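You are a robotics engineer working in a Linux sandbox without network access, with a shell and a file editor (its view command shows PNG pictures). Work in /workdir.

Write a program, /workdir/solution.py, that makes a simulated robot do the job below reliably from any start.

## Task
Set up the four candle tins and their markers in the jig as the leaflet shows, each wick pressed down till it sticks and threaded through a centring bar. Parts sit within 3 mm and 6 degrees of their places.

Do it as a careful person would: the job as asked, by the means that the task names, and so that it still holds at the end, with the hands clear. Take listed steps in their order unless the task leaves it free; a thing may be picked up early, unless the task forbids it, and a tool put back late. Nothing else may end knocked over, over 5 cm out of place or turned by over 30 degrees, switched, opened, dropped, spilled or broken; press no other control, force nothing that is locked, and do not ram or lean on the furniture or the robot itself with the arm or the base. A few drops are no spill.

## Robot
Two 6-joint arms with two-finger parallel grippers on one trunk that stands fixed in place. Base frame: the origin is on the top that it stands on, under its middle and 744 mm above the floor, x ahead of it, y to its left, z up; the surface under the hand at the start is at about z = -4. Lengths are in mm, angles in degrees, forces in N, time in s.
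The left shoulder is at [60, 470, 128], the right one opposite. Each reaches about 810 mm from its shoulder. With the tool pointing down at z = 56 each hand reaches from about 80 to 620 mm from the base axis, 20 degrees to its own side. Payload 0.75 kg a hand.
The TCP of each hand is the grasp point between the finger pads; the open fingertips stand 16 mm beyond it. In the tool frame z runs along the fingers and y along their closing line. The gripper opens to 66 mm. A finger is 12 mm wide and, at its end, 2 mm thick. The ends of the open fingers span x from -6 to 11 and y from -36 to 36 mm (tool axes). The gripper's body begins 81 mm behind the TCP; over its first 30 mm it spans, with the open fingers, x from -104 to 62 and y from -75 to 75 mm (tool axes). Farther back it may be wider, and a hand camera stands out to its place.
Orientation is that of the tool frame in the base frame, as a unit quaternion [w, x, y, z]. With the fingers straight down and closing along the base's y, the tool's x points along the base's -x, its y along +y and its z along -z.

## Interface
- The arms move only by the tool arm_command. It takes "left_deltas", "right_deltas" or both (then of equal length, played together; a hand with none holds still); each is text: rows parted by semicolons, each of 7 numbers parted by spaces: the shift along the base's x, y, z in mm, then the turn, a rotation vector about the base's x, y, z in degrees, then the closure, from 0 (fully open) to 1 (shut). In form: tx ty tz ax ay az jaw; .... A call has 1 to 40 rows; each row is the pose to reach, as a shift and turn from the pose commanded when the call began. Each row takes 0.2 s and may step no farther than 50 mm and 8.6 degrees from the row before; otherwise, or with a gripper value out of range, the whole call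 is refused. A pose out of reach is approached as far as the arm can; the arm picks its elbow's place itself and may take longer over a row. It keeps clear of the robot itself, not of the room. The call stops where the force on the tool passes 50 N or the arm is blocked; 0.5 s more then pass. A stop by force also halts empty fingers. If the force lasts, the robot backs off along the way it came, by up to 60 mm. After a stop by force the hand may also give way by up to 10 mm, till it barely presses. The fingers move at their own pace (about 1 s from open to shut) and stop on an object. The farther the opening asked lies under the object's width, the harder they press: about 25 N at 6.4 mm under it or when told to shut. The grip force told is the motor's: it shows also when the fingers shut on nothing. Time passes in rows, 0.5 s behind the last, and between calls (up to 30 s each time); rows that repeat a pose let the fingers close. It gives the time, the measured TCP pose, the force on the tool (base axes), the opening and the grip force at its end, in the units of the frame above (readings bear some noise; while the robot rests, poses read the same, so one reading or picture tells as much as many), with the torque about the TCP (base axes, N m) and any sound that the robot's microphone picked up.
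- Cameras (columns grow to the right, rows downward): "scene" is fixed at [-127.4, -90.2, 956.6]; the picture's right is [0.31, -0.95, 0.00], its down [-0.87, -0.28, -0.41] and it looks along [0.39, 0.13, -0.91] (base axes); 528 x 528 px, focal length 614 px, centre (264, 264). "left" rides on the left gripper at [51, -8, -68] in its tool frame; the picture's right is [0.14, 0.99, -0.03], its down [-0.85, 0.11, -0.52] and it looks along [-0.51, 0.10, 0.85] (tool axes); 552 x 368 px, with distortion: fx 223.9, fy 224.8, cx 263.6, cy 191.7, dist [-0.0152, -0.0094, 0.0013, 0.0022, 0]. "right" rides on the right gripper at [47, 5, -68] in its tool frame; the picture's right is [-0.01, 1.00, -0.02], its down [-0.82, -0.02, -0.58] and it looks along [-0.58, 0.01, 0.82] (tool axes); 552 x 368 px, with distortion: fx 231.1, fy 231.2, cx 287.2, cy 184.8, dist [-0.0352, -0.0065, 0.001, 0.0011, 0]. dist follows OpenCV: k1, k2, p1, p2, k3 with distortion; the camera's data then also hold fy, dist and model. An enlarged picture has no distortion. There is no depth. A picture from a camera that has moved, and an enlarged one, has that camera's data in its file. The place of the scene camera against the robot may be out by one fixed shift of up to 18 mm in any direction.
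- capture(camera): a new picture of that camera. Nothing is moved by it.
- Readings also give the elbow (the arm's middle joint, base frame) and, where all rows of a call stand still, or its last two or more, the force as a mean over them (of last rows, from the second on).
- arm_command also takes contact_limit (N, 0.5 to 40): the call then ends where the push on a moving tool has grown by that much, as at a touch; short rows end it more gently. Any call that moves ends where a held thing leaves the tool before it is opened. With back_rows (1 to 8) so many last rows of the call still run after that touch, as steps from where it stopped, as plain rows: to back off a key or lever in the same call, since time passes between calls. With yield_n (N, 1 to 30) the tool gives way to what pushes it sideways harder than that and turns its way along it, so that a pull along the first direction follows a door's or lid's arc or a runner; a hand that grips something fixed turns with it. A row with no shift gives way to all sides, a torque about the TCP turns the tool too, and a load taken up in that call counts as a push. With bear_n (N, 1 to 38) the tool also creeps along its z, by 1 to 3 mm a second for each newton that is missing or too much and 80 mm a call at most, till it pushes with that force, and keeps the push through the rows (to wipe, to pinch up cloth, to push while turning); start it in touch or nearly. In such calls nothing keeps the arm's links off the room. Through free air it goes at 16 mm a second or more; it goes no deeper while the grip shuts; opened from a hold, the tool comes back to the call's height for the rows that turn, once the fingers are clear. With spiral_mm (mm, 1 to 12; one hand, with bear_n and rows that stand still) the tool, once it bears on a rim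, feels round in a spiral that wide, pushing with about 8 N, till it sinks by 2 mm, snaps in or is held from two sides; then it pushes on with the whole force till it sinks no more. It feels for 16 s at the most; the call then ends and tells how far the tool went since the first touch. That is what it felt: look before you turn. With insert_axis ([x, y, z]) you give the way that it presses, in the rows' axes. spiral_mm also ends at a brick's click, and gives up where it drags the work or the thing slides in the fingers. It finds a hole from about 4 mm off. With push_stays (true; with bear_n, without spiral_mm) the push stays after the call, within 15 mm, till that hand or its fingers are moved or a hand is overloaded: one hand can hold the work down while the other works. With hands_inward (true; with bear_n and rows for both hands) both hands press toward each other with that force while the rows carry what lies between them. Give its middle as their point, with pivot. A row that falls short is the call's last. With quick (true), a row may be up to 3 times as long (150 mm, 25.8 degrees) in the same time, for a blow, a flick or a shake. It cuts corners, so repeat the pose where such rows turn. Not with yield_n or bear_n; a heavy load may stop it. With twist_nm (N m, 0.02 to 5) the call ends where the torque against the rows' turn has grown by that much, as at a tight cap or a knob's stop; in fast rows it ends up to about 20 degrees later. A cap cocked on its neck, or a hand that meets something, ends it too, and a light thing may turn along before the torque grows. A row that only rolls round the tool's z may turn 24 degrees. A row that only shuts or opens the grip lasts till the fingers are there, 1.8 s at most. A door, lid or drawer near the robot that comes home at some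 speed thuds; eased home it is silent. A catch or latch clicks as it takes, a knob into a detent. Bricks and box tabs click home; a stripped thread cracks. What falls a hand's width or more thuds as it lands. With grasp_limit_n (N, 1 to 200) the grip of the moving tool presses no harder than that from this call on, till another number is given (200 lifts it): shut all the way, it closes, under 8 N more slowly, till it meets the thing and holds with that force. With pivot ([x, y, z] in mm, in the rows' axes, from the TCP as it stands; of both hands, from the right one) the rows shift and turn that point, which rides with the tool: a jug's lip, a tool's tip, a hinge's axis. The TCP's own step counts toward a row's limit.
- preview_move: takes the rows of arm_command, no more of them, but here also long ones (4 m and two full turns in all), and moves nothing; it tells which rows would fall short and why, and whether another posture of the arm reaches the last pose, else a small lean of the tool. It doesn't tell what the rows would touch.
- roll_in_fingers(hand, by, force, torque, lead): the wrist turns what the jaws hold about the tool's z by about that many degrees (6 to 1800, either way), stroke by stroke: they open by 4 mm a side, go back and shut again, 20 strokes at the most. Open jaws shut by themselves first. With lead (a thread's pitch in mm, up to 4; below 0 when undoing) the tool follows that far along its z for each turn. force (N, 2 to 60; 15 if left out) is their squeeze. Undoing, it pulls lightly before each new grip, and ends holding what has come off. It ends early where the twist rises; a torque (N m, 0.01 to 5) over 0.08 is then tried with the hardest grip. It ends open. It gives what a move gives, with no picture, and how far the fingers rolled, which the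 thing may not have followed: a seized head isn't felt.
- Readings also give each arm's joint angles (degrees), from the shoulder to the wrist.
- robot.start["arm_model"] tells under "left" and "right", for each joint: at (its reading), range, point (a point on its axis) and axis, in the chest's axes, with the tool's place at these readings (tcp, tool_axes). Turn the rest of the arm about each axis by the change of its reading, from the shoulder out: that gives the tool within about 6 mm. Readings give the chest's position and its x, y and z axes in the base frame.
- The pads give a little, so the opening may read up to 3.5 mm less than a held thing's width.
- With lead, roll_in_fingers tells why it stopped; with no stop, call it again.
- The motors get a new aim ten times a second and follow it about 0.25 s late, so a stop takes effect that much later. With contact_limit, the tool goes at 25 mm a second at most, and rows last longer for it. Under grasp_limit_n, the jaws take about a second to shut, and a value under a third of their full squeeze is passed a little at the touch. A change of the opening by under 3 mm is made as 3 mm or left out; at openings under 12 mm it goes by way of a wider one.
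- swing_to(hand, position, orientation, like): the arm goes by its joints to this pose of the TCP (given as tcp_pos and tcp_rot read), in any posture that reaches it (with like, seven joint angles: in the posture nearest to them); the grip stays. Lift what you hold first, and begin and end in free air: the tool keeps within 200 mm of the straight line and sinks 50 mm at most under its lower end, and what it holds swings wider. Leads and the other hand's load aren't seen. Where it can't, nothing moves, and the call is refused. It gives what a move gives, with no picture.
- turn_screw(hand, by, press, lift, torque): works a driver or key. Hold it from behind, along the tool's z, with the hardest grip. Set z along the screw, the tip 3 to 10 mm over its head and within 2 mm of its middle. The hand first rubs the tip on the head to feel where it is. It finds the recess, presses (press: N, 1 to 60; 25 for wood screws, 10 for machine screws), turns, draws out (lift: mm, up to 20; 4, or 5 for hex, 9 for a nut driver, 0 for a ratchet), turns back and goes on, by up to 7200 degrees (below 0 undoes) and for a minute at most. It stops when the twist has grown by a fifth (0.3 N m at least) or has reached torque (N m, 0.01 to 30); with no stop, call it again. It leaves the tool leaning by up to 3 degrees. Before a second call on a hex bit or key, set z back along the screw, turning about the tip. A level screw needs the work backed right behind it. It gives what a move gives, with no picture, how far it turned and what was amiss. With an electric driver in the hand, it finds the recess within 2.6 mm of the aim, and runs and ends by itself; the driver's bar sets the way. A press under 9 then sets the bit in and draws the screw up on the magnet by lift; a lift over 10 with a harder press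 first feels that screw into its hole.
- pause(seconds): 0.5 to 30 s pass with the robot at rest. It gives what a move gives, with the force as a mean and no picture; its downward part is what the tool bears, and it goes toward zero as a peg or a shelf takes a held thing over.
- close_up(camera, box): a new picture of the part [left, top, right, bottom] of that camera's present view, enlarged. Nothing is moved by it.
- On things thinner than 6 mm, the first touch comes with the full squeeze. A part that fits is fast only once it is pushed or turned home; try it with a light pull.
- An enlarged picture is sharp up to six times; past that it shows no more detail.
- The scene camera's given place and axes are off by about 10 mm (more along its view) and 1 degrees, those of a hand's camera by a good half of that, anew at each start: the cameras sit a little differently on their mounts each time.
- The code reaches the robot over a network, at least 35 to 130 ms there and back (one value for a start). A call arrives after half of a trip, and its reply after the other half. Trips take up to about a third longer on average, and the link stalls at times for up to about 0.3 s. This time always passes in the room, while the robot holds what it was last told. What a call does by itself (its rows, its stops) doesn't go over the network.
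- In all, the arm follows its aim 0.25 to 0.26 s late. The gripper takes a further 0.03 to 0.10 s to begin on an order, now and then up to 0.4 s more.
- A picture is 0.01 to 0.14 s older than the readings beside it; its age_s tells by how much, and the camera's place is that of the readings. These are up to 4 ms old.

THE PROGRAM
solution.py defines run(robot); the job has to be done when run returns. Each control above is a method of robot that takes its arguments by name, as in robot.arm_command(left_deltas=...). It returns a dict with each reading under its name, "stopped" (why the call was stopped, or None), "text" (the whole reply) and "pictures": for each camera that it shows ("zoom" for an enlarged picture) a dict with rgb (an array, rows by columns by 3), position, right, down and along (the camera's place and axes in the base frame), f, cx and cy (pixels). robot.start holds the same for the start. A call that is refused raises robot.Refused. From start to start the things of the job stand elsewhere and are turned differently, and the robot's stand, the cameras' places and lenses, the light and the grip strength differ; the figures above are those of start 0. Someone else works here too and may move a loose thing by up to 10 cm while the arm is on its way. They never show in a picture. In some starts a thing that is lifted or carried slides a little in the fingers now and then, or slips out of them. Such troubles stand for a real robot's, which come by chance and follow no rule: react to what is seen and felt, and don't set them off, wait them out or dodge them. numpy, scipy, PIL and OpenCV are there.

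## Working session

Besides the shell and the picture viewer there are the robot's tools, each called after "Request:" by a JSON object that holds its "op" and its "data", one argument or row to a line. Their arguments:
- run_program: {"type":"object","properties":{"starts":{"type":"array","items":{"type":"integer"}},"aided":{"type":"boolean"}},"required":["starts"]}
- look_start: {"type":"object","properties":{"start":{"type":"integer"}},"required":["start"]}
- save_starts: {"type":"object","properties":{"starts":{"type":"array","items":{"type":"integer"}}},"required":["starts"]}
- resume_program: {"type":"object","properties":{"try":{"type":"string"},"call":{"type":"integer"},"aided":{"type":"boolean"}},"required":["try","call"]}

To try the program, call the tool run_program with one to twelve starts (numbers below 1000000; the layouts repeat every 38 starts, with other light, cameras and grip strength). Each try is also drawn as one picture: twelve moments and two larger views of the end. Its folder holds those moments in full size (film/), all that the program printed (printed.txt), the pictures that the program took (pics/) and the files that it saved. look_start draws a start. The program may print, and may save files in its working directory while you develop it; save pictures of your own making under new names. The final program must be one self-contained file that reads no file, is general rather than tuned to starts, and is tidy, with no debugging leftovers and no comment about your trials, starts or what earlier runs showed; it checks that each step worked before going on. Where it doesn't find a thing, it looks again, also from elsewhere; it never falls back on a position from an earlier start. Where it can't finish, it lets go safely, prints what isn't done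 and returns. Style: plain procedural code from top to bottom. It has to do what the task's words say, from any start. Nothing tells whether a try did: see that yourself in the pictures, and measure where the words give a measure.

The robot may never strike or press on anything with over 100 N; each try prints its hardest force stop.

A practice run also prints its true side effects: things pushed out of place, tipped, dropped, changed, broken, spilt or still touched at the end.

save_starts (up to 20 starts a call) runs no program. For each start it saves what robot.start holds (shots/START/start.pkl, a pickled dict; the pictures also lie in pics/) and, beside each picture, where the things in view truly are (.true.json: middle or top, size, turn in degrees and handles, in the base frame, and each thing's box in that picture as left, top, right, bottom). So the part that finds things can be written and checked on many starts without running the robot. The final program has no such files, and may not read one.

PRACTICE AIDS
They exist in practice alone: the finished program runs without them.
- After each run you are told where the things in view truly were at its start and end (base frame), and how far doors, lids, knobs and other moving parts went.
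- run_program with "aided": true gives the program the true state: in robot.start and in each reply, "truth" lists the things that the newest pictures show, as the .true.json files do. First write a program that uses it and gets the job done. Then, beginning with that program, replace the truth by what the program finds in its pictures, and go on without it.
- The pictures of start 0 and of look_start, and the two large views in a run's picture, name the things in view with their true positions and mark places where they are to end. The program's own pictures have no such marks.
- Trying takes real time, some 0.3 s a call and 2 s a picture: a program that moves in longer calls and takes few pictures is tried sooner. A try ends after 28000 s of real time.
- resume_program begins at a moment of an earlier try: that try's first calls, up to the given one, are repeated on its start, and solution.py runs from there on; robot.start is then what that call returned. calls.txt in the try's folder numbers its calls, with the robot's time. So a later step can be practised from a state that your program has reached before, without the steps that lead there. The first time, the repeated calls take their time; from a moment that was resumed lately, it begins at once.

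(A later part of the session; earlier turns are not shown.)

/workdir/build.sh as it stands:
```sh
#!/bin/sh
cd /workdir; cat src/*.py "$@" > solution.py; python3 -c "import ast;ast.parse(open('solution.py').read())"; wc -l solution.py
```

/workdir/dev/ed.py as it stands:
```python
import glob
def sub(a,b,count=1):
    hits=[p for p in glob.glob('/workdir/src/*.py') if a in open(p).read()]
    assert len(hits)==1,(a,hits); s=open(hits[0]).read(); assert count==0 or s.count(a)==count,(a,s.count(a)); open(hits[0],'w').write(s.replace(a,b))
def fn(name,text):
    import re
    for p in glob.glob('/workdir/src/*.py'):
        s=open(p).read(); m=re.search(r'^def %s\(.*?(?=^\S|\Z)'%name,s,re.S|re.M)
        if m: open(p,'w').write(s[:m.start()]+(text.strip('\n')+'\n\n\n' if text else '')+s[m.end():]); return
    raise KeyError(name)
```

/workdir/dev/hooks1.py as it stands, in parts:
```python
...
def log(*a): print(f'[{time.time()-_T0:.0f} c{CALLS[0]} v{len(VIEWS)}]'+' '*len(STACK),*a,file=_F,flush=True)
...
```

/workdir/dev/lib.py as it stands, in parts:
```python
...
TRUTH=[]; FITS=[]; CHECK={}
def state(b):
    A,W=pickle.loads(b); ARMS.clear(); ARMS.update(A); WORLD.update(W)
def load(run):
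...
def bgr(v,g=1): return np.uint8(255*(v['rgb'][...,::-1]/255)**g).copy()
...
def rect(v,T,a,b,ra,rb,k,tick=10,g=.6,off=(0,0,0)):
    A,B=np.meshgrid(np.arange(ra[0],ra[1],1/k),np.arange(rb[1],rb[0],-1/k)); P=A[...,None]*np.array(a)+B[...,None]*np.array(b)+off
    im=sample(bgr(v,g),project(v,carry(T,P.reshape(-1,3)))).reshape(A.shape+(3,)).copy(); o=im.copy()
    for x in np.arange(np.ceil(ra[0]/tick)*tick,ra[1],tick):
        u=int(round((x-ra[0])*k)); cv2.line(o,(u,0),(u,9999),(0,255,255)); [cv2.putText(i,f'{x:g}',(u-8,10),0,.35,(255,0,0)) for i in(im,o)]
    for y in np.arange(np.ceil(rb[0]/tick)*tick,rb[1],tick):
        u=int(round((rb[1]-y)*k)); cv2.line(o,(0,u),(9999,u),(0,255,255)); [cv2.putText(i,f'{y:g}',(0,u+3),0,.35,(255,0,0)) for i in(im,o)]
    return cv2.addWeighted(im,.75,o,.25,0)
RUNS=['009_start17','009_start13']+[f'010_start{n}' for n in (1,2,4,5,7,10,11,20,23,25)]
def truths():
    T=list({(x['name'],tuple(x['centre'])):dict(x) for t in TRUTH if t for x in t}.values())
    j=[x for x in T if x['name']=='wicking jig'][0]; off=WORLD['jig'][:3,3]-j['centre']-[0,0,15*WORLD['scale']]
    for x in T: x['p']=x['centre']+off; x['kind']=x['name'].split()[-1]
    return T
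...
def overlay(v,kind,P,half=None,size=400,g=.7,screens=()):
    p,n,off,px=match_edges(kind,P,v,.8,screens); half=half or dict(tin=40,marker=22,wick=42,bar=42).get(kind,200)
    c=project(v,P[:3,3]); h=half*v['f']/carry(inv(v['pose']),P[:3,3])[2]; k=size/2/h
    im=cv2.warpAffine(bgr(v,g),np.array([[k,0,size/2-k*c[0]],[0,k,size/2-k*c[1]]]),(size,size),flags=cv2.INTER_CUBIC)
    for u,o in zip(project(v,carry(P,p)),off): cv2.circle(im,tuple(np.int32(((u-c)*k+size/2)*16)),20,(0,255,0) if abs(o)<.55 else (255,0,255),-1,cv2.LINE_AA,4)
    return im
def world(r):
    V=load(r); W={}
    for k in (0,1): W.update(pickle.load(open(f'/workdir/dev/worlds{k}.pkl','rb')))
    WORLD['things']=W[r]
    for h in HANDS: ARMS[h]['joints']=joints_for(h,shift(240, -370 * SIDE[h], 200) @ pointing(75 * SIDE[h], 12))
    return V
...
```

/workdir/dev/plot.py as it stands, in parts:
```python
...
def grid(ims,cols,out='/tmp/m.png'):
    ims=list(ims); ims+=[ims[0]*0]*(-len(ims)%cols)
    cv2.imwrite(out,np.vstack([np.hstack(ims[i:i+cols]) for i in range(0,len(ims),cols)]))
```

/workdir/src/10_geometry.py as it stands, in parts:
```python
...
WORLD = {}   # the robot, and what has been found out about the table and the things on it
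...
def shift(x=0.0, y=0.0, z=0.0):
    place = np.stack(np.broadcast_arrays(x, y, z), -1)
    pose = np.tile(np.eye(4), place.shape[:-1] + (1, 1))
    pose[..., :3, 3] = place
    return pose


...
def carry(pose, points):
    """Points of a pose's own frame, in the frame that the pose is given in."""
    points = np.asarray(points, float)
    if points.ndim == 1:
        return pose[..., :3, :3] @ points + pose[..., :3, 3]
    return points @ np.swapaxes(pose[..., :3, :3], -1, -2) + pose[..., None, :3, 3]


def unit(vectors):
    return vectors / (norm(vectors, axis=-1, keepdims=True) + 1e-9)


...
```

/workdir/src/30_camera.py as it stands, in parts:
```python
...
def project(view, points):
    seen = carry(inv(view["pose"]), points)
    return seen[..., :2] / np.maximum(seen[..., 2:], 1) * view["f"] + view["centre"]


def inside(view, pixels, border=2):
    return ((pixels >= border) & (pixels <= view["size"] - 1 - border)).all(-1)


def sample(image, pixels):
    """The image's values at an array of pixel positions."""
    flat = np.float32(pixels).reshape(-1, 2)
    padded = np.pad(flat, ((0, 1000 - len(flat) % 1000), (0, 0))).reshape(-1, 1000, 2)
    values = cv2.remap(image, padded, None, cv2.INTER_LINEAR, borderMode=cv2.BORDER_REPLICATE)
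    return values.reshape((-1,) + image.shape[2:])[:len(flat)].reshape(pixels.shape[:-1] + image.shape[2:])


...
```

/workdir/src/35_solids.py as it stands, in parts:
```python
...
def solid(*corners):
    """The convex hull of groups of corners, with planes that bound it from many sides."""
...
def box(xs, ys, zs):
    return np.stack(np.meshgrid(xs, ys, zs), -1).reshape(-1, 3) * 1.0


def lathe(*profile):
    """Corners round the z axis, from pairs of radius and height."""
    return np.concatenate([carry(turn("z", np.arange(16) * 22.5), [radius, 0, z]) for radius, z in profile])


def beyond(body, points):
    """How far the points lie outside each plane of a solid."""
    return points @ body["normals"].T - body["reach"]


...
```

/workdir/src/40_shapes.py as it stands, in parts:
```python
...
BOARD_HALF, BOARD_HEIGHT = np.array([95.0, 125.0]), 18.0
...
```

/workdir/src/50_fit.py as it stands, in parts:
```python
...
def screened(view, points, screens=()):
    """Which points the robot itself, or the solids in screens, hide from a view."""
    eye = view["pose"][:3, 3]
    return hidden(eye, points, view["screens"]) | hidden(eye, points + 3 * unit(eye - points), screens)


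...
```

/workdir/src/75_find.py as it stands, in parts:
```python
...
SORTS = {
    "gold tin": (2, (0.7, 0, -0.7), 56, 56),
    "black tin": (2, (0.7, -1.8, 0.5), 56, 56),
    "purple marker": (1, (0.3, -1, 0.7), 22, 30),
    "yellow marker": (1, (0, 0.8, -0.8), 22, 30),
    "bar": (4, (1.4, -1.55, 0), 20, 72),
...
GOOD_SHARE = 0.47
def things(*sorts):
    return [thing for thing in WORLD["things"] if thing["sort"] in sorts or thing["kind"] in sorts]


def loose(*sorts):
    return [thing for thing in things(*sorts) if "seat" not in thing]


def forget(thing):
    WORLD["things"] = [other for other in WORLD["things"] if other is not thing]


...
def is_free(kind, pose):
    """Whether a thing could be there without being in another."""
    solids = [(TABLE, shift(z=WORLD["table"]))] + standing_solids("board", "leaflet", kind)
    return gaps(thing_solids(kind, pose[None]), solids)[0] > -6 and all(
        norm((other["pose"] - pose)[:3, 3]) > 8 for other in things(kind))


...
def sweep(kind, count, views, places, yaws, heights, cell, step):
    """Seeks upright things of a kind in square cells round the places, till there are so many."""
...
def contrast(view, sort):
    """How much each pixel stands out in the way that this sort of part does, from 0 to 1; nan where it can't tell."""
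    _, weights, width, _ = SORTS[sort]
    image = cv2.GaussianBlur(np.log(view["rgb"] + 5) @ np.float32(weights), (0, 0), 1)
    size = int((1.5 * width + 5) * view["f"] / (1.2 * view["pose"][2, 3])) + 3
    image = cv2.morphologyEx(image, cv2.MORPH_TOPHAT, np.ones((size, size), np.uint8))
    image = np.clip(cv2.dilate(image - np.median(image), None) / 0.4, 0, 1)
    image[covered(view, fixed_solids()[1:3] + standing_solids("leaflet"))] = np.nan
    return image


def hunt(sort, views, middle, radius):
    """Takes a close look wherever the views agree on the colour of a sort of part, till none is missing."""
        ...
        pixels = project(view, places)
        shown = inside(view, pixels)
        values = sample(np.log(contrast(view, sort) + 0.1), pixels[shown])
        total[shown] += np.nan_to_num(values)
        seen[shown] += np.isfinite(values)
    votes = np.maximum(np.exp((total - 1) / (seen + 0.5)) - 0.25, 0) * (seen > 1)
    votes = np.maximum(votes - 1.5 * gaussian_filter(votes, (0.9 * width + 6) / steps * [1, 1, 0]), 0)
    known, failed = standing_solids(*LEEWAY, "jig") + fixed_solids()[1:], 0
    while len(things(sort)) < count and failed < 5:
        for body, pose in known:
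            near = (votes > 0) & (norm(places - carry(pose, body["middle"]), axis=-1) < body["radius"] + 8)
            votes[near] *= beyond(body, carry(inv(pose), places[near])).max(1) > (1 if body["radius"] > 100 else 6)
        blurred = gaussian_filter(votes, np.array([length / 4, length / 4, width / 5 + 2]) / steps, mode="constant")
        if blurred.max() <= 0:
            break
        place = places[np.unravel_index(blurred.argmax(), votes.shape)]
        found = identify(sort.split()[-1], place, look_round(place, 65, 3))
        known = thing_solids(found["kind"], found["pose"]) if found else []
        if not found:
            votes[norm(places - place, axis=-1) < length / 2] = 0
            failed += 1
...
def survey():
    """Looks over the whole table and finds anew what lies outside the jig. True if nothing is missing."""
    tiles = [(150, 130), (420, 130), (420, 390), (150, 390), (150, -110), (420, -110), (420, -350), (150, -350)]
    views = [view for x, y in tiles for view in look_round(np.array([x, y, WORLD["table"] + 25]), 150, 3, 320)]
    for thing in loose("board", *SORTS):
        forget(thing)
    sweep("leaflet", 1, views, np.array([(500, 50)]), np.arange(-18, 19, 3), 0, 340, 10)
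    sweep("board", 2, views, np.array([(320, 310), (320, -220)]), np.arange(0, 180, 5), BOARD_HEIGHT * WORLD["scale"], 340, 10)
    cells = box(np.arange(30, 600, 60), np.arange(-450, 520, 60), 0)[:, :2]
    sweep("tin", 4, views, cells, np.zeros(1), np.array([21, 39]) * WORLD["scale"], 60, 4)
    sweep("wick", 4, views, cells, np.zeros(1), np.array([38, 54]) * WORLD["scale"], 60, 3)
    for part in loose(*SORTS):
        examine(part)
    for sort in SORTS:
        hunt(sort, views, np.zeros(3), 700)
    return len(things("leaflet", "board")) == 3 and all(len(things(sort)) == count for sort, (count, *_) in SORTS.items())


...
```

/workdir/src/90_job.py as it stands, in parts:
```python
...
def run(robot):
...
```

```bash
cd /workdir && cat > dev/summ2.py <<'EOF'
import sys,subprocess,re
o=subprocess.run(['python3','/workdir/dev/summ.py',*sys.argv[1:]],capture_output=True,text=True).stdout
for l in o.split('\n'):
    l=re.sub(r'( id){3,}',lambda m:f' id*{len(m[0])//3}',l); l=re.sub(r'( chk \d+){3,}',lambda m:' chk>='+str(min(map(int,re.findall(r'\d+',m[0])))),l)
    l=re.sub(r'\(#\d+ [012]\.\dmm [012]\.\dd\)(?<![ j][0-4]\d\(#\d\d \d\.\dmm \d\.\dd\))(?<![ j][0-4]\d\(#\d\d\d \d\.\dmm \d\.\dd\))','',l)
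    if re.search(r'==|FAIL|[A-Z]{3}|None|\(#|stir|rror|[ j][0-4]\d ',l): print(l[:int(__import__('os').environ.get('W',500))])
EOF
python3 dev/summ2.py 013
```

```text
== 013_start41
max 1.6 p80 1.3 max 1.6 p80 1.2 SURVEY@c67 id*14
c529 bar: R0,0 96 j98 j99 | 79 77 stir 72 chk 90
c631 purple marker: L1,0 82 j98 j83 | 81 86 90 chk 87 REVIEW@c662 FOLLOW_JIG@c662 j46(#94 0.4mm 0.3d) j98 chk 79 chk 78 chk 70 chk 79 chk>=77 chk 77 chk 79 chk 92 END 803s c674 SAY t1.6/0 t2.4/0 t1.6/0 t1.7/0 w1.4/0 w1.5/0 w1.4/0 w2.2/0 b0.4/0/0 b0.5/0/0 b1.3/0/1 b1.3/0/0 m1.1/0 m0.2/0
== 013_start44
max 1.4 p80 0.9 max 1.4 p80 0.9 SURVEY@c65 id*14
c463 bar: R9,20 97 j100 j97 | 95(#55 4.0mm 7.1d) 97 89 chk 85
c596 purple marker: L40,40 90 j94 j96 | 87 92 stir 96 chk 93
c633 yellow marker: L9,10 100 j95 j96 | 91 glide:FAIL@c646 90 92 glide:FAIL@c661 chk 94 REVIEW@c668 FOLLOW_JIG@c668 j43(#94 0.5mm 0.2d) j99 chk 63 chk 68 chk 77 chk 79 chk>=75 END 804s c680 SAY t1.1/0 t1.5/0 t1.1/0 t1.4/0 w1.3/0 w1.2/0 w0.7/0 w0.8/0 b1.1/0/0 b1.1/0/0 b1.2/0/0 b0.6/0/0 m0.7/0 m0.9/0
== 013_start46
max 1.6 p80 0.9 max 1.6 p80 0.8 SURVEY@c65 id*14 survey:FAIL@c202 SURVEY@c202 id*14:None/bar id
c382 black tin: L1,0 68 j84 j90 | 62 59 stir 64 chk 85
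c826 yellow marker: L1,0 89 j83 j82 | 92 81 77 chk 92 REVIEW@c857 FOLLOW_JIG@c857 j48 j99 chk 65 chk 60(#101 0.8mm 3.1d) chk>=70(#104 1.3mm 3.4d) chk 79 chk 70(#106 1.0mm 3.4d) chk 75(#107 0.9mm 3.0d) chk 92 chk 84 END 1114s c869 SAY t1.2/0 t0.4/0 t0.5/0 t0.5/0 w0.6/0 w0.6/0 w1.2/0 w0.6/0 b0.8/0/0 b1.3/0/0 b1.3/0/0 b0.9/0/0 m0.5/0 m0.3/0
== 013_start50
max 1.2 p80 0.8 max 1.2 p80 0.8 SURVEY@c65 id*8:None/tin id:None/tin id:None/tin id:None/tin id:None/tin id*7 survey:FAIL@c234 SURVEY@c234 id*8:None/wick id*7
c450 gold tin: L9,10 76 j91 j70 | 75 74 stir 72 chk 88
c482 gold tin: L0,0 86 j70 j82 | 82 85 stir 84 chk 85
c820 yellow marker: L0,0 93 j83 j71 | 87 88 95 chk 94 REVIEW@c855 FOLLOW_JIG@c855 j42(#94 2.5mm 0.6d) j91 chk>=74 chk 78 chk 81 chk 84 chk 87 chk 86 END 1102s c868 SAY t1.3/0 t0.7/0 t0.5/0 t0.8/0 w0.4/0 w0.7/0 w1.2/0 w0.6/0 b0.5/0/-1 b0.8/0/0 b1.5/0/-1 b1.3/0/0 m0.5/0 m0.6/0
== 013_start52
max 1.3 p80 1.2 max 1.3 p80 1.0 SURVEY@c65 id*14:None/bar id:None/bar id:None/bar id:None/bar id:None/bar survey:FAIL@c227 SURVEY@c227 id*13:None/bar id id
c370 gold tin: L19,20 72 j89 j84 | 81 77 stir 83 chk 90
c446 gold tin: L0,0 87 j90 j83 | 83 77 stir 69 chk 89
c554 wick: R0,0 93 j100 j95 | 84 74 snap stir chk 83
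c827 purple marker: L10,10 81 j90 j90 | 81 82 stir 84 chk 93 REVIEW@c864 FOLLOW_JIG@c864 j47(#94 0.6mm 0.1d) j100 chk 73 chk 67 chk 68 chk 61(#99 1.0mm 3.2d) chk>=74 chk>=76 END 1089s c877 SAY t1.2/0 t1.0/0 t0.7/0 t1.6/0 w0.8/0 w1.7/0 w1.3/0 w1.1/0 b0.6/0/0 b1.6/0/0 b1.2/0/0 b0.9/0/0 m1.0/0 m1.0/0
== 013_start53
max 1.7 p80 1.2 max 1.7 p80 1.1 SURVEY@c73 travel:FAIL@c102 id*14
c210 black tin: L1,0 69 j88 j89 | 67 62 stir 62 chk 90
c276 black tin: L12,20 77 j73 j80 | 79 80 stir stir 80 chk 93
c604 bar: plan:FAIL@c605 DRAG@c605 id R40,50>rest 94 | 84 90 86 id R60,30 95 j88 j84 | 94 95 84 chk 82
c715 yellow marker: L10,10 71 j98 j86 | 80 74 76 chk 93 REVIEW@c749 FOLLOW_JIG@c749 j54 j99 chk 64 chk 74 chk>=61 chk>=72 END 974s c762 SAY t0.9/0 t1.1/0 t0.6/0 t0.5/0 w0.8/0 w0.7/0 w1.0/0 w1.3/0 b0.8/0/1 b0.7/0/1 b1.0/0/0 b1.2/0/1 m1.4/0 m0.4/0
```

```bash
cd /workdir && grep -B9 -A1 "fit 55 " runs/013_start44/log.txt | cut -c1-200; for s in 46 50 52; do echo == $s; grep -E "identify|survey" runs/013_start$s/log.txt | head -36 | grep -E -v "identify (wick|tin|marker).*= [a-z]" | cut -c1-110; done; grep -h REPLY runs/013*/log.txt | cut -d' ' -f4- | sed 's/^ *//' | sort | uniq -c
```

```text
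[583 c465 v183]   grip right 32 32.4
[585 c467 v184]   fit 52 bar 0.97 shift [ 0.1 -0.2 -0. ] turn [0. 0. 0.] | true-est [ 1.6  0.2 -0.1] tilt 11/11.2
[586 c468 v184]   settle True 0 [-0.4 -0.2 -0.7]
[587 c469 v184]   grip right 0 16.2
[588 c470 v184]  take = True
[588 c470 v184]  put right [449.5  43.2  54.9]t0.0 True ...
[597 c474 v185]   fit 53 jig 1.00 shift [ 0.1 -0.3 -0.3] turn [-0.   0.   0.1] 
[597 c475 v186]   fit 54 jig 0.97 shift [ 0.2  0.1 -0.3] turn [ 0. -0.  0.] 
[597 c475 v186]   lower right [449.6  43.   54.7]t0.0 True [-0.1 -0.5  0.2]t0.0 ...
[598 c477 v188]    fit 55 bar 0.95 shift [-0.1  0.1 -4. ] turn [-7.   1.   0.4] H1 | true-est [-1.2  0.3  0.1] tilt 7/7.0
[601 c481 v190]    fit 56 bar 0.97 shift [-0.1  0.2 -0.3] turn [-0.1 -0.1  0.1] H0 | true-est [-1.   1.1  1. ] tilt 1/0.4
== 46
[72 c65 v29] survey ...
[263 c184 v86]  identify bar [ 135.  -150.     3.6] #3 = bar[ 137.4 -148.4   -1.8]t1.8
[272 c190 v89]  identify bar [ 445.  -285.    -1.4] #3 = bar[ 444.6 -283.5   -2.5]t179.3
[287 c196 v92]  identify bar [ 410.  -195.    18.6] #3 = bar[ 410.2 -195.2   14.5]t1.0
[296 c202 v95]  identify bar [ 335.  -225.    18.6] #3 = bar[ 336.  -218.2   14.6]t1.0
[296 c202 v95] survey = False
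[296 c202 v95] survey ...
[472 c322 v152]  identify bar [ 445.  -285.     3.6] #3 = bar[ 444.7 -283.5   -2.7]t179.6
[483 c328 v155]  identify bar [ 140.  -150.     3.6] #3 = bar[ 137.3 -148.5   -2.2]t0.9
[492 c334 v158]  identify bar [ 410.  -195.    18.6] #3 = bar[ 410.3 -195.3   14.5]t0.0
[500 c340 v161]  identify bar [ 440.  -290.    18.6] #3 = None
[508 c346 v164]  identify bar [ 340.  -215.    18.6] #3 = bar[ 336.5 -218.4   14.7]t1.2
[508 c346 v164] survey = True
[979 c762 v298]  identify bar [380.   99.7  23.9] #3 = bar[379.8  99.6  24.3]t89.9
== 50
[69 c65 v29] survey ...
[220 c164 v77]  identify tin [ 170.  -185.    16.6] #3 = None
[229 c170 v80]  identify tin [ 390.  -155.    11.6] #3 = None
[239 c176 v83]  identify tin [445.  -95.   46.6] #3 = None
[248 c183 v86]  identify tin [155.  260.   21.6] #3 = None
[257 c190 v89]  identify tin [ 255.  -360.    31.6] #3 = None
[306 c210 v98]  identify bar [ 170.  -185.    11.6] #3 = bar[ 169.9 -183.5    6.2]t0.1
[317 c216 v101]  identify bar [ 390.  -155.    11.6] #3 = bar[ 393.8 -156.     6.1]t2.0
[326 c222 v104]  identify bar [ 365.  -350.    31.6] #3 = bar[ 361.3 -351.    23.8]t0.2
[335 c228 v107]  identify bar [ 255.  -360.    31.6] #3 = bar[ 258.6 -361.5   23.5]t0.2
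[351 c234 v110] survey = False
[351 c234 v110] survey ...
[481 c335 v158]  identify wick [580.6 503.9  34.6] #3 = None
[517 c354 v167]  identify bar [ 170.  -185.    11.6] #3 = bar[ 170.1 -183.7    6.3]t1.2
[525 c360 v170]  identify bar [ 365.  -350.    31.6] #3 = bar[ 361.1 -351.1   23.9]t0.2
[533 c366 v173]  identify bar [ 255.  -360.    31.6] #3 = bar[ 258.5 -361.5   24. ]t0.3
[542 c372 v176]  identify bar [ 395.  -160.    11.6] #3 = bar[ 393.5 -156.     6.8]t0.5
== 52
[69 c65 v29] survey ...
[251 c184 v86]  identify bar [ 125.  -205.     6.5] #3 = bar[ 125.1 -206.2    2.2]t0.2
[265 c190 v89]  identify bar [ 390.  -290.    26.5] #3 = bar[ 390.6 -289.    20.5]t1.0
[278 c196 v92]  identify bar [ 330.  -275.    26.5] #3 = bar[ 330.  -271.8   19.3]t1.0
[292 c202 v95]  identify bar [ 125.  -210.    21.5] #3 = None
[304 c209 v98]  identify bar [400.   25.   36.5] #3 = None
[314 c215 v101]  identify bar [310.   15.   36.5] #3 = None
[325 c221 v104]  identify bar [395.  280.   66.5] #3 = None
[334 c227 v107]  identify bar [280.  330.   66.5] #3 = None
[334 c227 v107] survey = False
[334 c227 v107] survey ...
[499 c346 v164]  identify bar [ 125.  -205.     6.5] #3 = bar[ 125.1 -206.1    1.5]t0.5
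[509 c352 v167]  identify bar [ 325.  -280.    26.5] #3 = bar[ 329.9 -271.7   19.2]t1.0
[520 c358 v170]  identify bar [ 130.  -210.    21.5] #3 = None
[530 c364 v173]  identify bar [ 290.  -220.    26.5] #3 = bar[ 286.9 -217.9   19.7]t0.3
[538 c370 v176]  identify bar [ 390.  -295.    26.5] #3 = bar[ 390.3 -289.1   19.3]t0.1
     24 REPLY arm_command ['heard: snap']
```

```bash
cd /workdir && export OMP_NUM_THREADS=1 OPENBLAS_NUM_THREADS=1 && grep -E "identify tin" runs/013_start50/log.txt | grep -v None | cut -c1-110; cat > /tmp/t.py <<'EOF'
exec(open('dev/lib.py').read())
ims=[]
for run,p,half in (('013_start52',(288,-217,20),60),):
    V=load(run); state(CHECK[65,'survey']); T=V[29:53]; p=np.array(p,float)
    for v in T:
        u=project(v,p)
        if inside(v,u):
            c=contrast(v,'bar'); h=half*v['f']/carry(inv(v['pose']),p)[2]; k=100/h; M=np.array([[k,0,100-k*u[0]],[0,k,100-k*u[1]]])
            ims.append(np.vstack([cv2.warpAffine(bgr(v),M,(200,200)),cv2.warpAffine(cv2.cvtColor(np.uint8(np.nan_to_num(c,nan=.5)*255),cv2.COLOR_GRAY2BGR),M,(200,200))]))
grid(ims,6)
EOF
rm -f /tmp/m.png; python3 /tmp/t.py
```

```text
[155 c121 v56]  identify tin [346.6 198.5  36.6] #3 = black tin[346.4 198.7  36.1]t0.8
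[165 c127 v59]  identify tin [303.8 357.4  36.8] #3 = black tin[303.7 357.4  36.1]t0.7
[174 c133 v62]  identify tin [410.  225.9  37.2] #3 = black tin[410.2 226.1  36.2]t0.4
[182 c139 v65]  identify tin [462.9 328.2  36.8] #3 = black tin[462.6 328.2  36.7]t0.9
[426 c291 v137]  identify tin [409.8 226.3  38.1] #3 = gold tin[410.2 226.2  36.6]t0.1
[434 c297 v140]  identify tin [346.1 198.5  37.7] #3 = gold tin[346.5 198.4  36.5]t0.7
[440 c303 v143]  identify tin [462.6 328.2  37. ] #3 = black tin[462.7 328.2  36.6]t0.9
[447 c309 v146]  identify tin [303.3 357.3  37.4] #3 = black tin[303.7 357.6  36.9]t0.2
```

View /tmp/m.png

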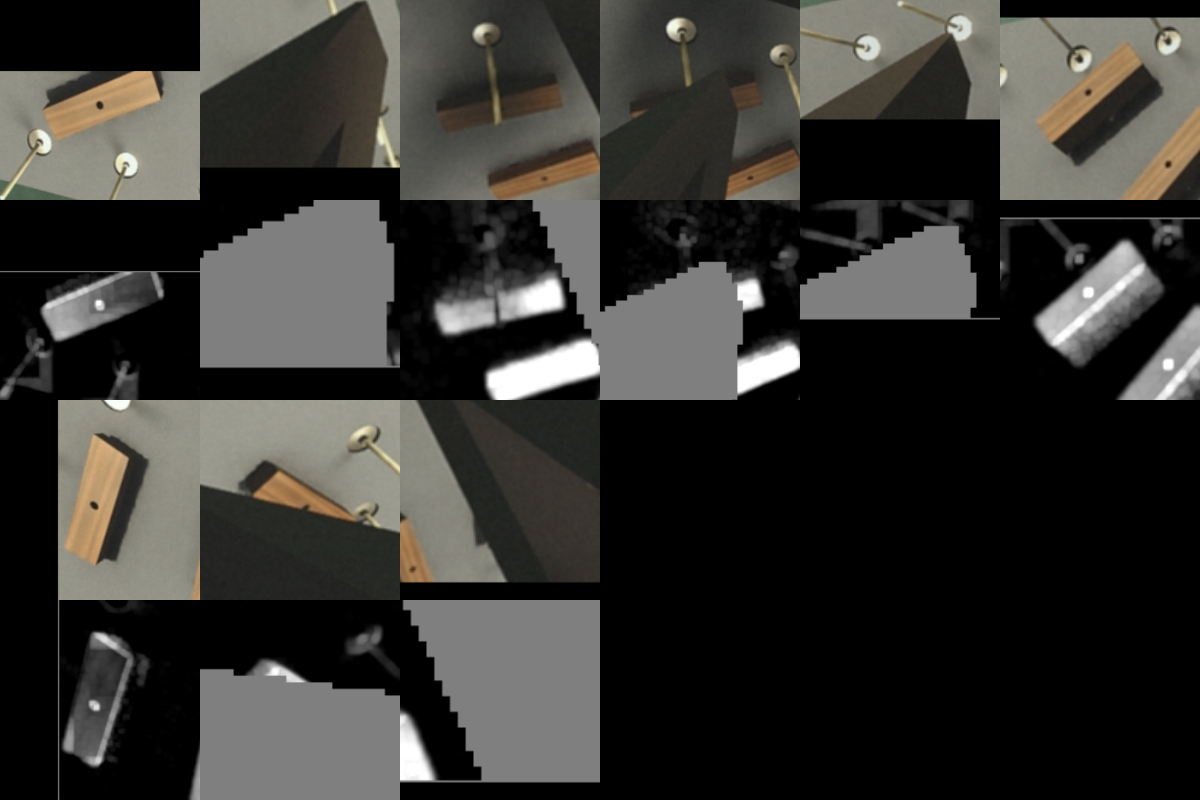

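```bash
cd /workdir && export OMP_NUM_THREADS=1 OPENBLAS_NUM_THREADS=1 && cat >> dev/lib.py <<'EOF'
FULL=[os.path.basename(os.path.dirname(f)) for f in sorted(glob.glob('/workdir/runs/*/log.txt')) if f>='/workdir/runs/011']
def start_truths(V):
    n=min([i for i,v in enumerate(V) if 'fill' in v['tag']]+[len(V)]); full=TRUTH[:]; TRUTH[:]=full[:n]; T=truths(); TRUTH[:]=full; return T,n
EOF
cat > /tmp/t.py <<'EOF'
exec(open('dev/lib.py').read())
ims=[]
for run in RUNS+FULL[4:]:
    V=load(run); T,n=start_truths(V); out={}
    for x in T:
        if x['kind']!='tin': continue
        vs=sorted([v for v in V[:n] if inside(v,project(v,x['p']),100) and not screened(v,x['p'][None])[0]],key=lambda v:norm(v['pose'][:3,3]-x['p'])/v['f'])[:3]
        pts=x['p']+lathe((20,10),(12,0),(20,-10))
        C=np.concatenate([sample(v['rgb'],project(v,pts))[inside(v,project(v,pts))&~screened(v,pts)] for v in vs])
        r,g,b=np.log(np.maximum(C.mean(0)-20,1)); L=np.log(C+3); m=(L[:,0]-L[:,2])
        out.setdefault(x['name'][0],[]).append((r-b,m.mean(),np.percentile(m,70),C.mean()))
        if run[-2:] in('50','52') : ims+=[overlay(v,'tin',shift(*x['p']),size=150,g=1,screens=[(solid(box((-999,999),(-999,999),(-99,150))),shift())]) for v in vs]
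    print(run[-7:],*[f"| {k} "+' '.join(f'{a:.2f}-{b:.2f}' for a,b in zip(np.min(o,0)[:3],np.max(o,0)[:3])) for k,o in sorted(out.items())])
grid(ims,6)
EOF
rm -f /tmp/m.png; python3 /tmp/t.py
```

```text
start17 | b 0.41-0.41 0.17-0.22 0.19-0.29 | g 1.08-1.32 0.78-0.91 0.99-1.25
start13 | b 0.46-0.47 0.22-0.24 0.28-0.32 | g 1.34-1.71 1.02-1.21 1.33-1.58
_start1 | b 0.29-0.38 0.10-0.19 0.11-0.29 | g 1.14-1.42 0.73-0.84 0.98-1.24
_start2 | b 0.34-0.35 0.16-0.16 0.20-0.24 | g 1.06-1.10 0.80-0.85 1.15-1.22
_start4 | b 0.44-0.44 0.22-0.24 0.28-0.32 | g 0.83-1.04 0.76-0.85 0.95-1.11
_start5 | b 0.27-0.32 0.11-0.11 0.21-0.21 | g 1.29-1.74 0.83-0.98 1.28-1.36
_start7 | b 0.13-0.13 0.06-0.06 0.11-0.11 | g 0.71-0.76 0.52-0.57 0.72-0.75
start10 | b 0.30-0.31 0.15-0.17 0.19-0.26 | g 0.88-0.91 0.74-0.78 1.01-1.11
start11 | b 0.17-0.18 0.07-0.09 0.10-0.16 | g 0.73-0.80 0.50-0.61 0.64-0.86
start20 | b 0.50-0.50 0.26-0.27 0.32-0.34 | g 1.01-1.26 0.82-0.96 1.03-1.26
start23 | b 0.37-0.40 0.15-0.18 0.17-0.27 | g 1.44-1.54 0.91-0.97 1.17-1.31
start25 | b 0.34-0.37 0.15-0.16 0.20-0.22 | g 0.96-0.99 0.74-0.81 0.94-1.18
start41 | b 0.23-0.24 0.10-0.10 0.18-0.20 | g 1.15-1.33 0.87-0.89 1.18-1.28
start44 | b 0.38-0.39 0.20-0.22 0.25-0.29 | g 1.04-1.21 0.76-0.89 1.02-1.12
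start46 | b 0.31-0.36 0.13-0.19 0.15-0.26 | g 0.96-1.05 0.70-0.75 1.00-1.06
start50 | b -0.19--0.10 -0.13--0.11 -0.06--0.01 | g 0.44-0.65 0.39-0.45 0.69-0.75
start52 | b 0.37-0.38 0.24-0.24 0.31-0.31 | g 0.80-0.96 0.68-0.71 0.98-0.98
start53 | b 0.08-0.12 0.04-0.06 0.05-0.12 | g 0.84-0.86 0.67-0.67 0.93-0.93
```

View /tmp/m.png

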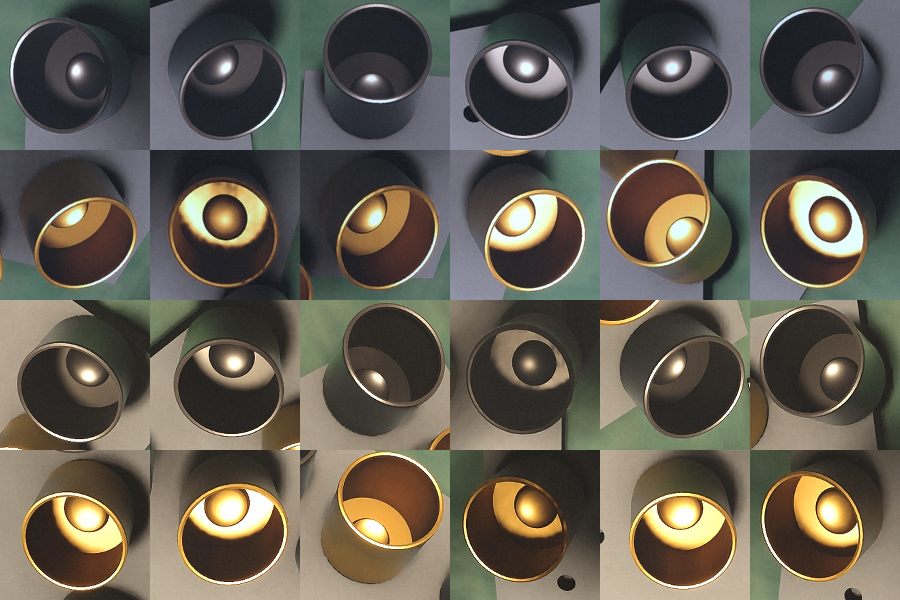

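```bash
cd /workdir && export OMP_NUM_THREADS=1 OPENBLAS_NUM_THREADS=1 && cat > /tmp/e.py <<'EOF'
exec(open('dev/ed.py').read())
fn('sort_of','''
def warmth_of(kind, pose, views):
    """How much more red, or for a marker green, than blue a part shows, as a log ratio."""
    points = carry(pose, lathe((20, 10), (12, 0), (20, -10)) if kind == "tin" else lathe((6, 12), (6, 0)))
    colours = np.concatenate([sample(view["rgb"], project(view, points))[
        inside(view, project(view, points)) & ~screened(view, points)] for view in views] + [[(1, 1, 1)]])
    red, green, blue = np.log(colours.T + 3)
    return np.percentile(red - blue, 70) if kind == "tin" else np.median(green - blue)


def sort_tins():
    """Once all tins are known, the gold ones are the warmer ones, whatever the light."""
    if len(things("tin")) == 4:
        golds = 2 - len(things("gold tin")) + len(loose("gold tin"))
        for rank, tin in enumerate(sorted(loose("tin"), key=lambda tin: -tin["warmth"])):
            tin["sort"] = "gold tin" if rank < golds else "black tin"
''')
fn('note','''
def note(kind, pose, share, views):
    """Adds a thing that has been found to the world, if the find is sound."""
    thing = dict(kind=kind, sort=kind, pose=pose, warmth=warmth_of(kind, pose, views))
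    if kind == "tin":
        thing["sort"] = "gold tin" if thing["warmth"] > 0.5 else "black tin"
    if kind == "marker":
        thing["sort"] = "yellow marker" if thing["warmth"] > 0.3 else "purple marker"
    if share < GOOD_SHARE or not is_free(kind, pose):
        return None
    WORLD["things"].append(thing)
    sort_tins()
    return thing
''')
EOF
python3 /tmp/e.py
cat >> dev/lib.py <<'EOF'
def surveys(run):
    """yields tile views with WORLD things = what was finally found"""
    if run in RUNS:
        V=world(run); yield [v for v in V if isinstance(v['tag'],str) and v['tag'].startswith('tile')],V
    else:
        V=load(run); first=min(k for k in CHECK if k[1]=='fill')
        for c,n in sorted(CHECK):
            if n=='survey' and c<first[0]:
                state(CHECK[first]); yield [v for v in V if v['call']>c][:24],[v for v in V if v['call']<=first[0]]
EOF
cat > /tmp/t.py <<'EOF'
exec(open('dev/lib.py').read())
for run in RUNS+FULL:
    for T,V in surveys(run):
        o=[]
        for t in sorted(things('marker'),key=lambda t:t['sort']):
            p=t['pose'][:3,3]; vs=sorted([v for v in V if inside(v,project(v,p),100) and not screened(v,p[None])[0]],key=lambda v:norm(v['pose'][:3,3]-p)/v['f'])[:3]
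            o.append(f"{warmth_of('marker',t['pose'],vs):.2f}")
        print(run[-2:],*o,end=' | '); break
EOF
python3 /tmp/t.py
cat > dev/t_hunt.py <<'EOF'
exec(open('dev/lib.py').read())
def look_round(*a): return []
def identify(kind,place,views):
    for t in missing:
        d=carry(inv(t['pose']),place)
        if t['kind']==kind and norm(d/{"bar": (22, 15, 15), "wick": (11, 11, 34)}.get(kind, 17))<1.05:
            missing[:]=[m for m in missing if m is not t]; WORLD['things'].append(t); o.append('+'); return t
    o.append('-')
for run in (RUNS+FULL)[int(sys.argv[1])::2]:
    for T,V in surveys(run):
        kinds=sys.argv[2:] or ['bar','marker']; missing=things(*kinds); o=[]
        for t in missing: forget(t)
        for sort in SORTS: hunt(sort,T,np.zeros(3),700); o.append(' '*(sort.split()[-1] in kinds))
        print(run[-2:],''.join(o),'MISS'*len(missing),end='| ',flush=True)
EOF
echo; python3 dev/t_hunt.py 0 > /tmp/a0 & python3 dev/t_hunt.py 1 > /tmp/a1; wait; cat /tmp/a0 /tmp/a1
```

```text
17 -0.42 0.74 | 13 -0.67 1.31 | t1 -0.70 1.28 | t2 -0.64 1.49 | t4 -0.55 0.85 | t5 -0.59 1.88 | t7 -0.72 0.94 | 10 -0.80 1.13 | 11 -0.72 0.99 | 20 -0.54 1.01 | 23 -0.68 1.57 | 25 -0.52 1.71 | 25 -0.59 1.24 | 10 -0.82 1.39 | 17 -0.44 0.79 | 20 -0.54 0.99 | 41 -0.64 0.85 | 44 -0.59 1.38 | 46 -0.52 1.21 | 50 -0.70 1.14 | 52 -0.47 0.26 | 53 -0.60 1.21 | 
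17 + + ++++  | t1 + + ++++  | t4 + + ++++  | t7 + + ++++  | 11 + + ++++  | 23 + + ++++  | 25 + + ++++  | 17 + + ++++  | 41 + + ++++  | 46 + + ++++  | 46 + + +++-+  | 52 + + +++-----  MISS| 52 + + ++-++  | 13 + + ++++  | t2 + + ++++  | t5 + + ++++  | 10 + + ++++  | 20 + --+ ++++  | 25 + + ++++  | 10 + + ++++  | 20 + + +++--+  | 44 + + ++++  | 50 + + ++++  | 50 + + ++++  | 53 + + ++++  | 
```

```bash
cd /workdir && export OMP_NUM_THREADS=1 OPENBLAS_NUM_THREADS=1 && cat > /tmp/e.py <<'EOF'
exec(open('dev/ed.py').read())
sub('''    return np.percentile(red - blue, 70) if kind == "tin" else np.median(green - blue)''','''    return np.percentile((red if kind == "tin" else green) - blue, 70)''')
sub('''"yellow marker" if thing["warmth"] > 0.3''','''"yellow marker" if thing["warmth"] > 0''')
sub("int((1.5 * width + 5) * view","int((2 * width + 8) * view")
sub('''            near = (votes > 0) & (norm(places - carry(pose, body["middle"]), axis=-1) < body["radius"] + 8)
            votes[near] *= beyond(body, carry(inv(pose), places[near])).max(1) > (1 if body["radius"] > 100 else 6)
''','''            near = (votes > 0) & (norm(places - carry(pose, body["middle"]), axis=-1) < body["radius"] + 20)
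            gap = beyond(body, carry(inv(pose), places[near])).max(1)
            votes[near] *= gap > 1 if body["radius"] > 100 else np.clip((gap - 4) / 16, 0, 1)
''')
sub("and failed < 5:","and failed < 6:")
EOF
python3 /tmp/e.py; python3 /tmp/t.py;echo; python3 dev/t_hunt.py 0 > /tmp/a0 & python3 dev/t_hunt.py 1 > /tmp/a1; wait; cat /tmp/a0 /tmp/a1
cat > /tmp/t2.py <<'EOF'
exec(open('dev/lib.py').read())
_note=note
def note(k,p,s,v): r=_note(k,p,s,v); o.append(f"{k[0]}{s:.2f}"+('' if r else '-')); return r
for run in (RUNS+FULL)[int(sys.argv[1])::2]:
    for T,V in surveys(run):
        o=[]; old=things('leaflet','board'); WORLD['things']=things('jig')
        sweep("leaflet", 1, T, np.array([(500, 50)]), np.arange(-18, 19, 3), 0, 340, 10)
        sweep("board", 2, T, np.array([(320, 310), (320, -220)]), np.arange(0, 180, 5), BOARD_HEIGHT * WORLD["scale"], 340, 10)
        print(run[-2:],*o[:8],len(o),[round(min(norm((t['pose']-n['pose'])[:3,3]) for n in WORLD['things'])) for t in old],flush=True)
EOF
echo; python3 /tmp/t2.py 0 > /tmp/a0 & python3 /tmp/t2.py 1 > /tmp/a1; wait; cat /tmp/a0 /tmp/a1
```

```text
17 -0.36 1.07 | 13 -0.53 1.73 | t1 -0.61 1.63 | t2 -0.62 2.02 | t4 -0.43 1.08 | t5 -0.49 2.24 | t7 -0.57 1.49 | 10 -0.72 1.79 | 11 -0.67 1.36 | 20 -0.47 1.22 | 23 -0.49 2.63 | 25 -0.20 2.01 | 25 -0.55 1.96 | 10 -0.80 1.58 | 17 -0.34 0.90 | 20 -0.49 1.13 | 41 -0.55 1.20 | 44 -0.47 1.74 | 46 -0.41 1.52 | 50 -0.64 1.30 | 52 -0.19 0.95 | 53 -0.54 1.88 | 
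17 + + ++++  | t1 + + ++++  | t4 + + ++++  | t7 + + ++++  | 11 + + ++++  | 23 + + ++++  | 25 + + ++++  | 17 + + ++++  | 41 + + ++++  | 46 + + ++++  | 46 + + ++++  | 52 + + +++--+  | 52 + + ++++  | 13 + + ++++  | t2 + + ++++  | t5 + + ++++  | 10 + + ++++  | 20 + -+ ++++  | 25 + + ++++  | 10 + + ++++  | 20 + + ++++  | 44 + + ++++  | 50 + + ++++  | 50 + + ++++  | 53 + + ++++  | 
17 l0.64 b0.93 b0.83 3 [0, 0, 0]
t1 l0.60 b0.89 b0.33- b0.86 4 [1, 0, 0]
t4 l0.66 b0.61 b0.88 3 [0, 0, 0]
t7 l0.85 b0.93 b0.83 3 [0, 0, 0]
11 l0.71 b0.93 b0.87 3 [1, 0, 0]
23 l0.91 b0.92 b0.81 3 [0, 0, 0]
25 l0.80 b0.71 b0.83 3 [0, 0, 0]
17 l0.64 b0.89 b0.75 3 [0, 0, 0]
41 l0.73 b0.83 b0.68 3 [0, 0, 0]
46 l0.13- l0.13- l0.10- l0.13- l0.14- l0.09- l0.08- l0.09- 15 [237, 0, 0]
46 l0.50 b0.89 b0.72 3 [0, 0, 0]
52 l0.79 b0.97 b0.76 3 [1, 0, 0]
52 l0.90 b0.97 b0.81 3 [1, 0, 0]
13 l0.59 b0.76 b0.84 3 [0, 0, 0]
t2 l0.67 b0.95 b0.78 3 [0, 0, 0]
t5 l0.90 b0.81 b0.83 3 [0, 0, 0]
10 l0.80 b0.93 b0.73 3 [0, 0, 0]
20 l0.76 b0.94 b0.37- b0.37- b0.38- b0.38- b0.38- b0.23- 10 [0, 0, 0]
25 l0.75 b0.77 b0.76 3 [0, 0, 0]
10 l0.79 b0.94 b0.82 3 [0, 0, 0]
20 l0.13- l0.14- l0.65 b0.91 b0.90 5 [2, 0, 0]
44 l0.76 b0.85 b0.82 3 [0, 0, 0]
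50 l0.88 b0.91 b0.73 3 [0, 0, 0]
50 l0.85 b0.88 b0.79 3 [1, 0, 0]
53 l0.61 b0.80 b0.74 3 [0, 0, 0]
```

View /workdir/runs/013_start52/film.png

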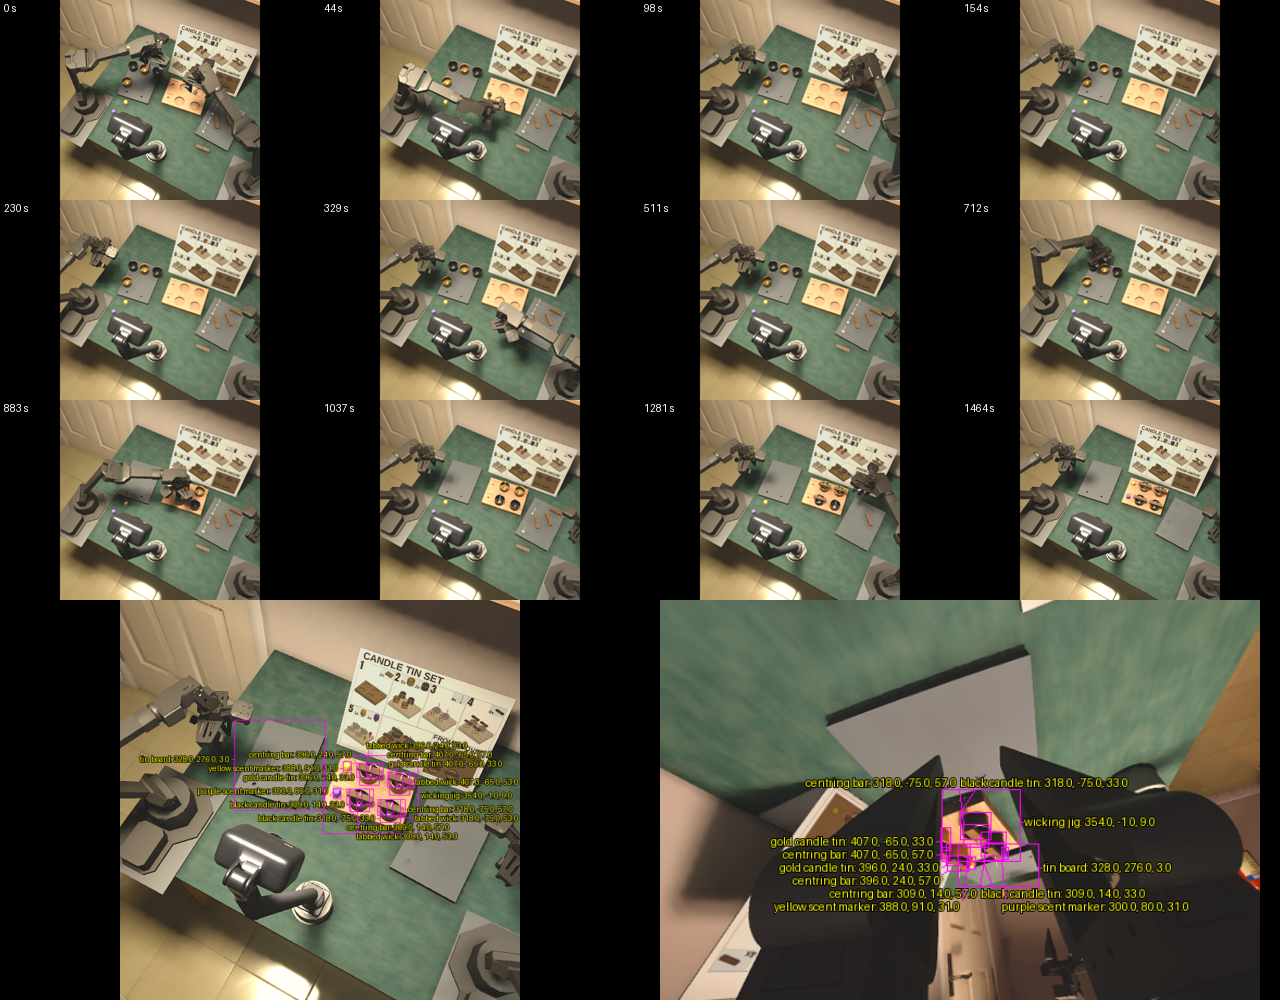

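```bash
cd /workdir && export OMP_NUM_THREADS=1 OPENBLAS_NUM_THREADS=1 && cat > dev/leaf.py <<'EOF'
exec(open('dev/lib.py').read())
ims=[]; k=float(os.environ.get('K',1))
for run in [r for r in FULL+RUNS if any(r.startswith(a) for a in sys.argv[1:])]:
    V=world(run) if run in RUNS else load(run); L=things('leaflet')[0]['pose']; b=unit(np.array([141,0,265.])); P=carry(L,box(np.linspace(-200,200,9),np.linspace(10,290,7),0)@np.array([[0,-1,0],b,[0,0,0]]))
    def q(v):
        u=project(v,P); ok=inside(v,u)&~screened(v,P)&(carry(inv(v['pose']),P)[:,2]>30); return ok.mean()**4*cv2.contourArea(cv2.convexHull(np.float32(np.clip(u,0,v['size']))))
    v=max(V,key=q); ims.append(rect(v,L,[0,-1,0],b,(-210,210),(0,300),k,tick=1000,g=1))
grid(ims,3)
EOF
rm -f /tmp/m.png; python3 dev/leaf.py 013
```

```text
(no output)
```

View /tmp/m.png

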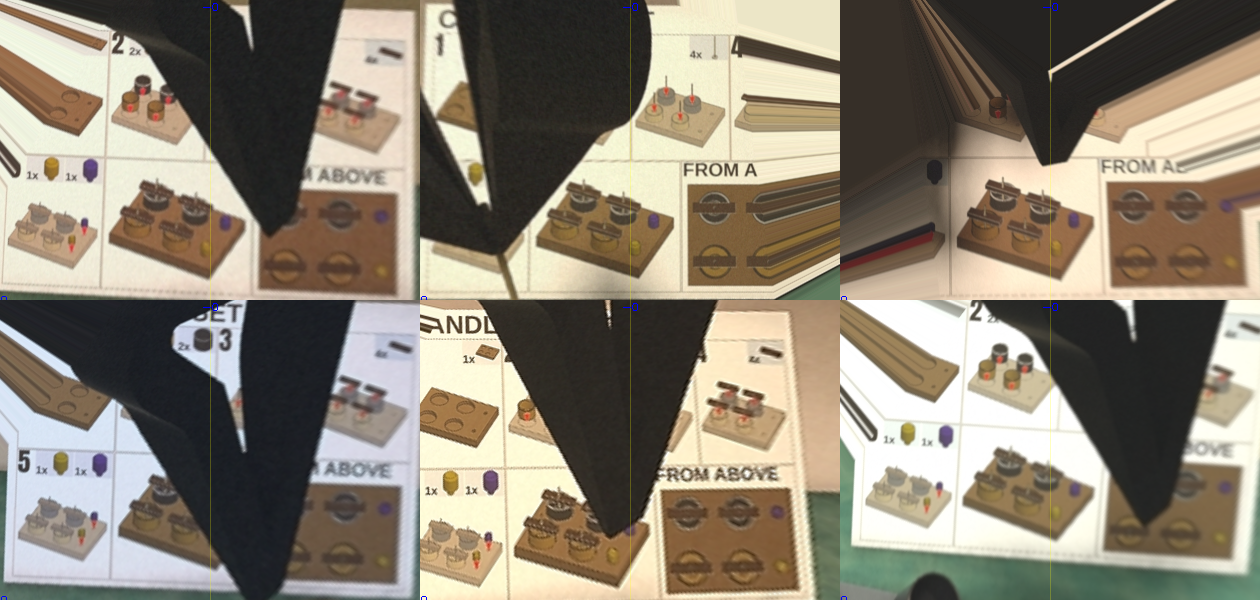

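```bash
cd /workdir && cat > /tmp/e.py <<'EOF'
exec(open('dev/ed.py').read())
sub('''    if kind == "tin":
        thing["sort"] = "gold tin" if thing["warmth"] > 0.5 else "black tin"
    if kind == "marker":
        thing["sort"] = "yellow marker" if thing["warmth"] > 0 else "purple marker"
''','''    if kind == "tin":
        thing["sort"] = "gold tin" if thing["warmth"] > 0.5 else "black tin"
    if kind == "marker":
        thing["sort"] = "yellow marker" if thing["warmth"] > 0.3 else "purple marker"
''')
sub('''    for thing in loose("board", *SORTS):
        forget(thing)
''','''    if not things("leaflet"):
        views += look_round(np.array([560, 50, WORLD["table"] + 60]), 300, 3, 380)
    for thing in loose("board", *SORTS):
        forget(thing)
''')
EOF
python3 /tmp/e.py && ./build.sh dev/hooks1.py && python3 -c "import solution; print([38*k+l for k,l in zip((101,2345,777,15000,333,9001,52,20011),(0,9,16,18,19,21,22,24))])"
```

```text
1677 solution.py
[3838, 89119, 29542, 570018, 12673, 342059, 1998, 760442]
```

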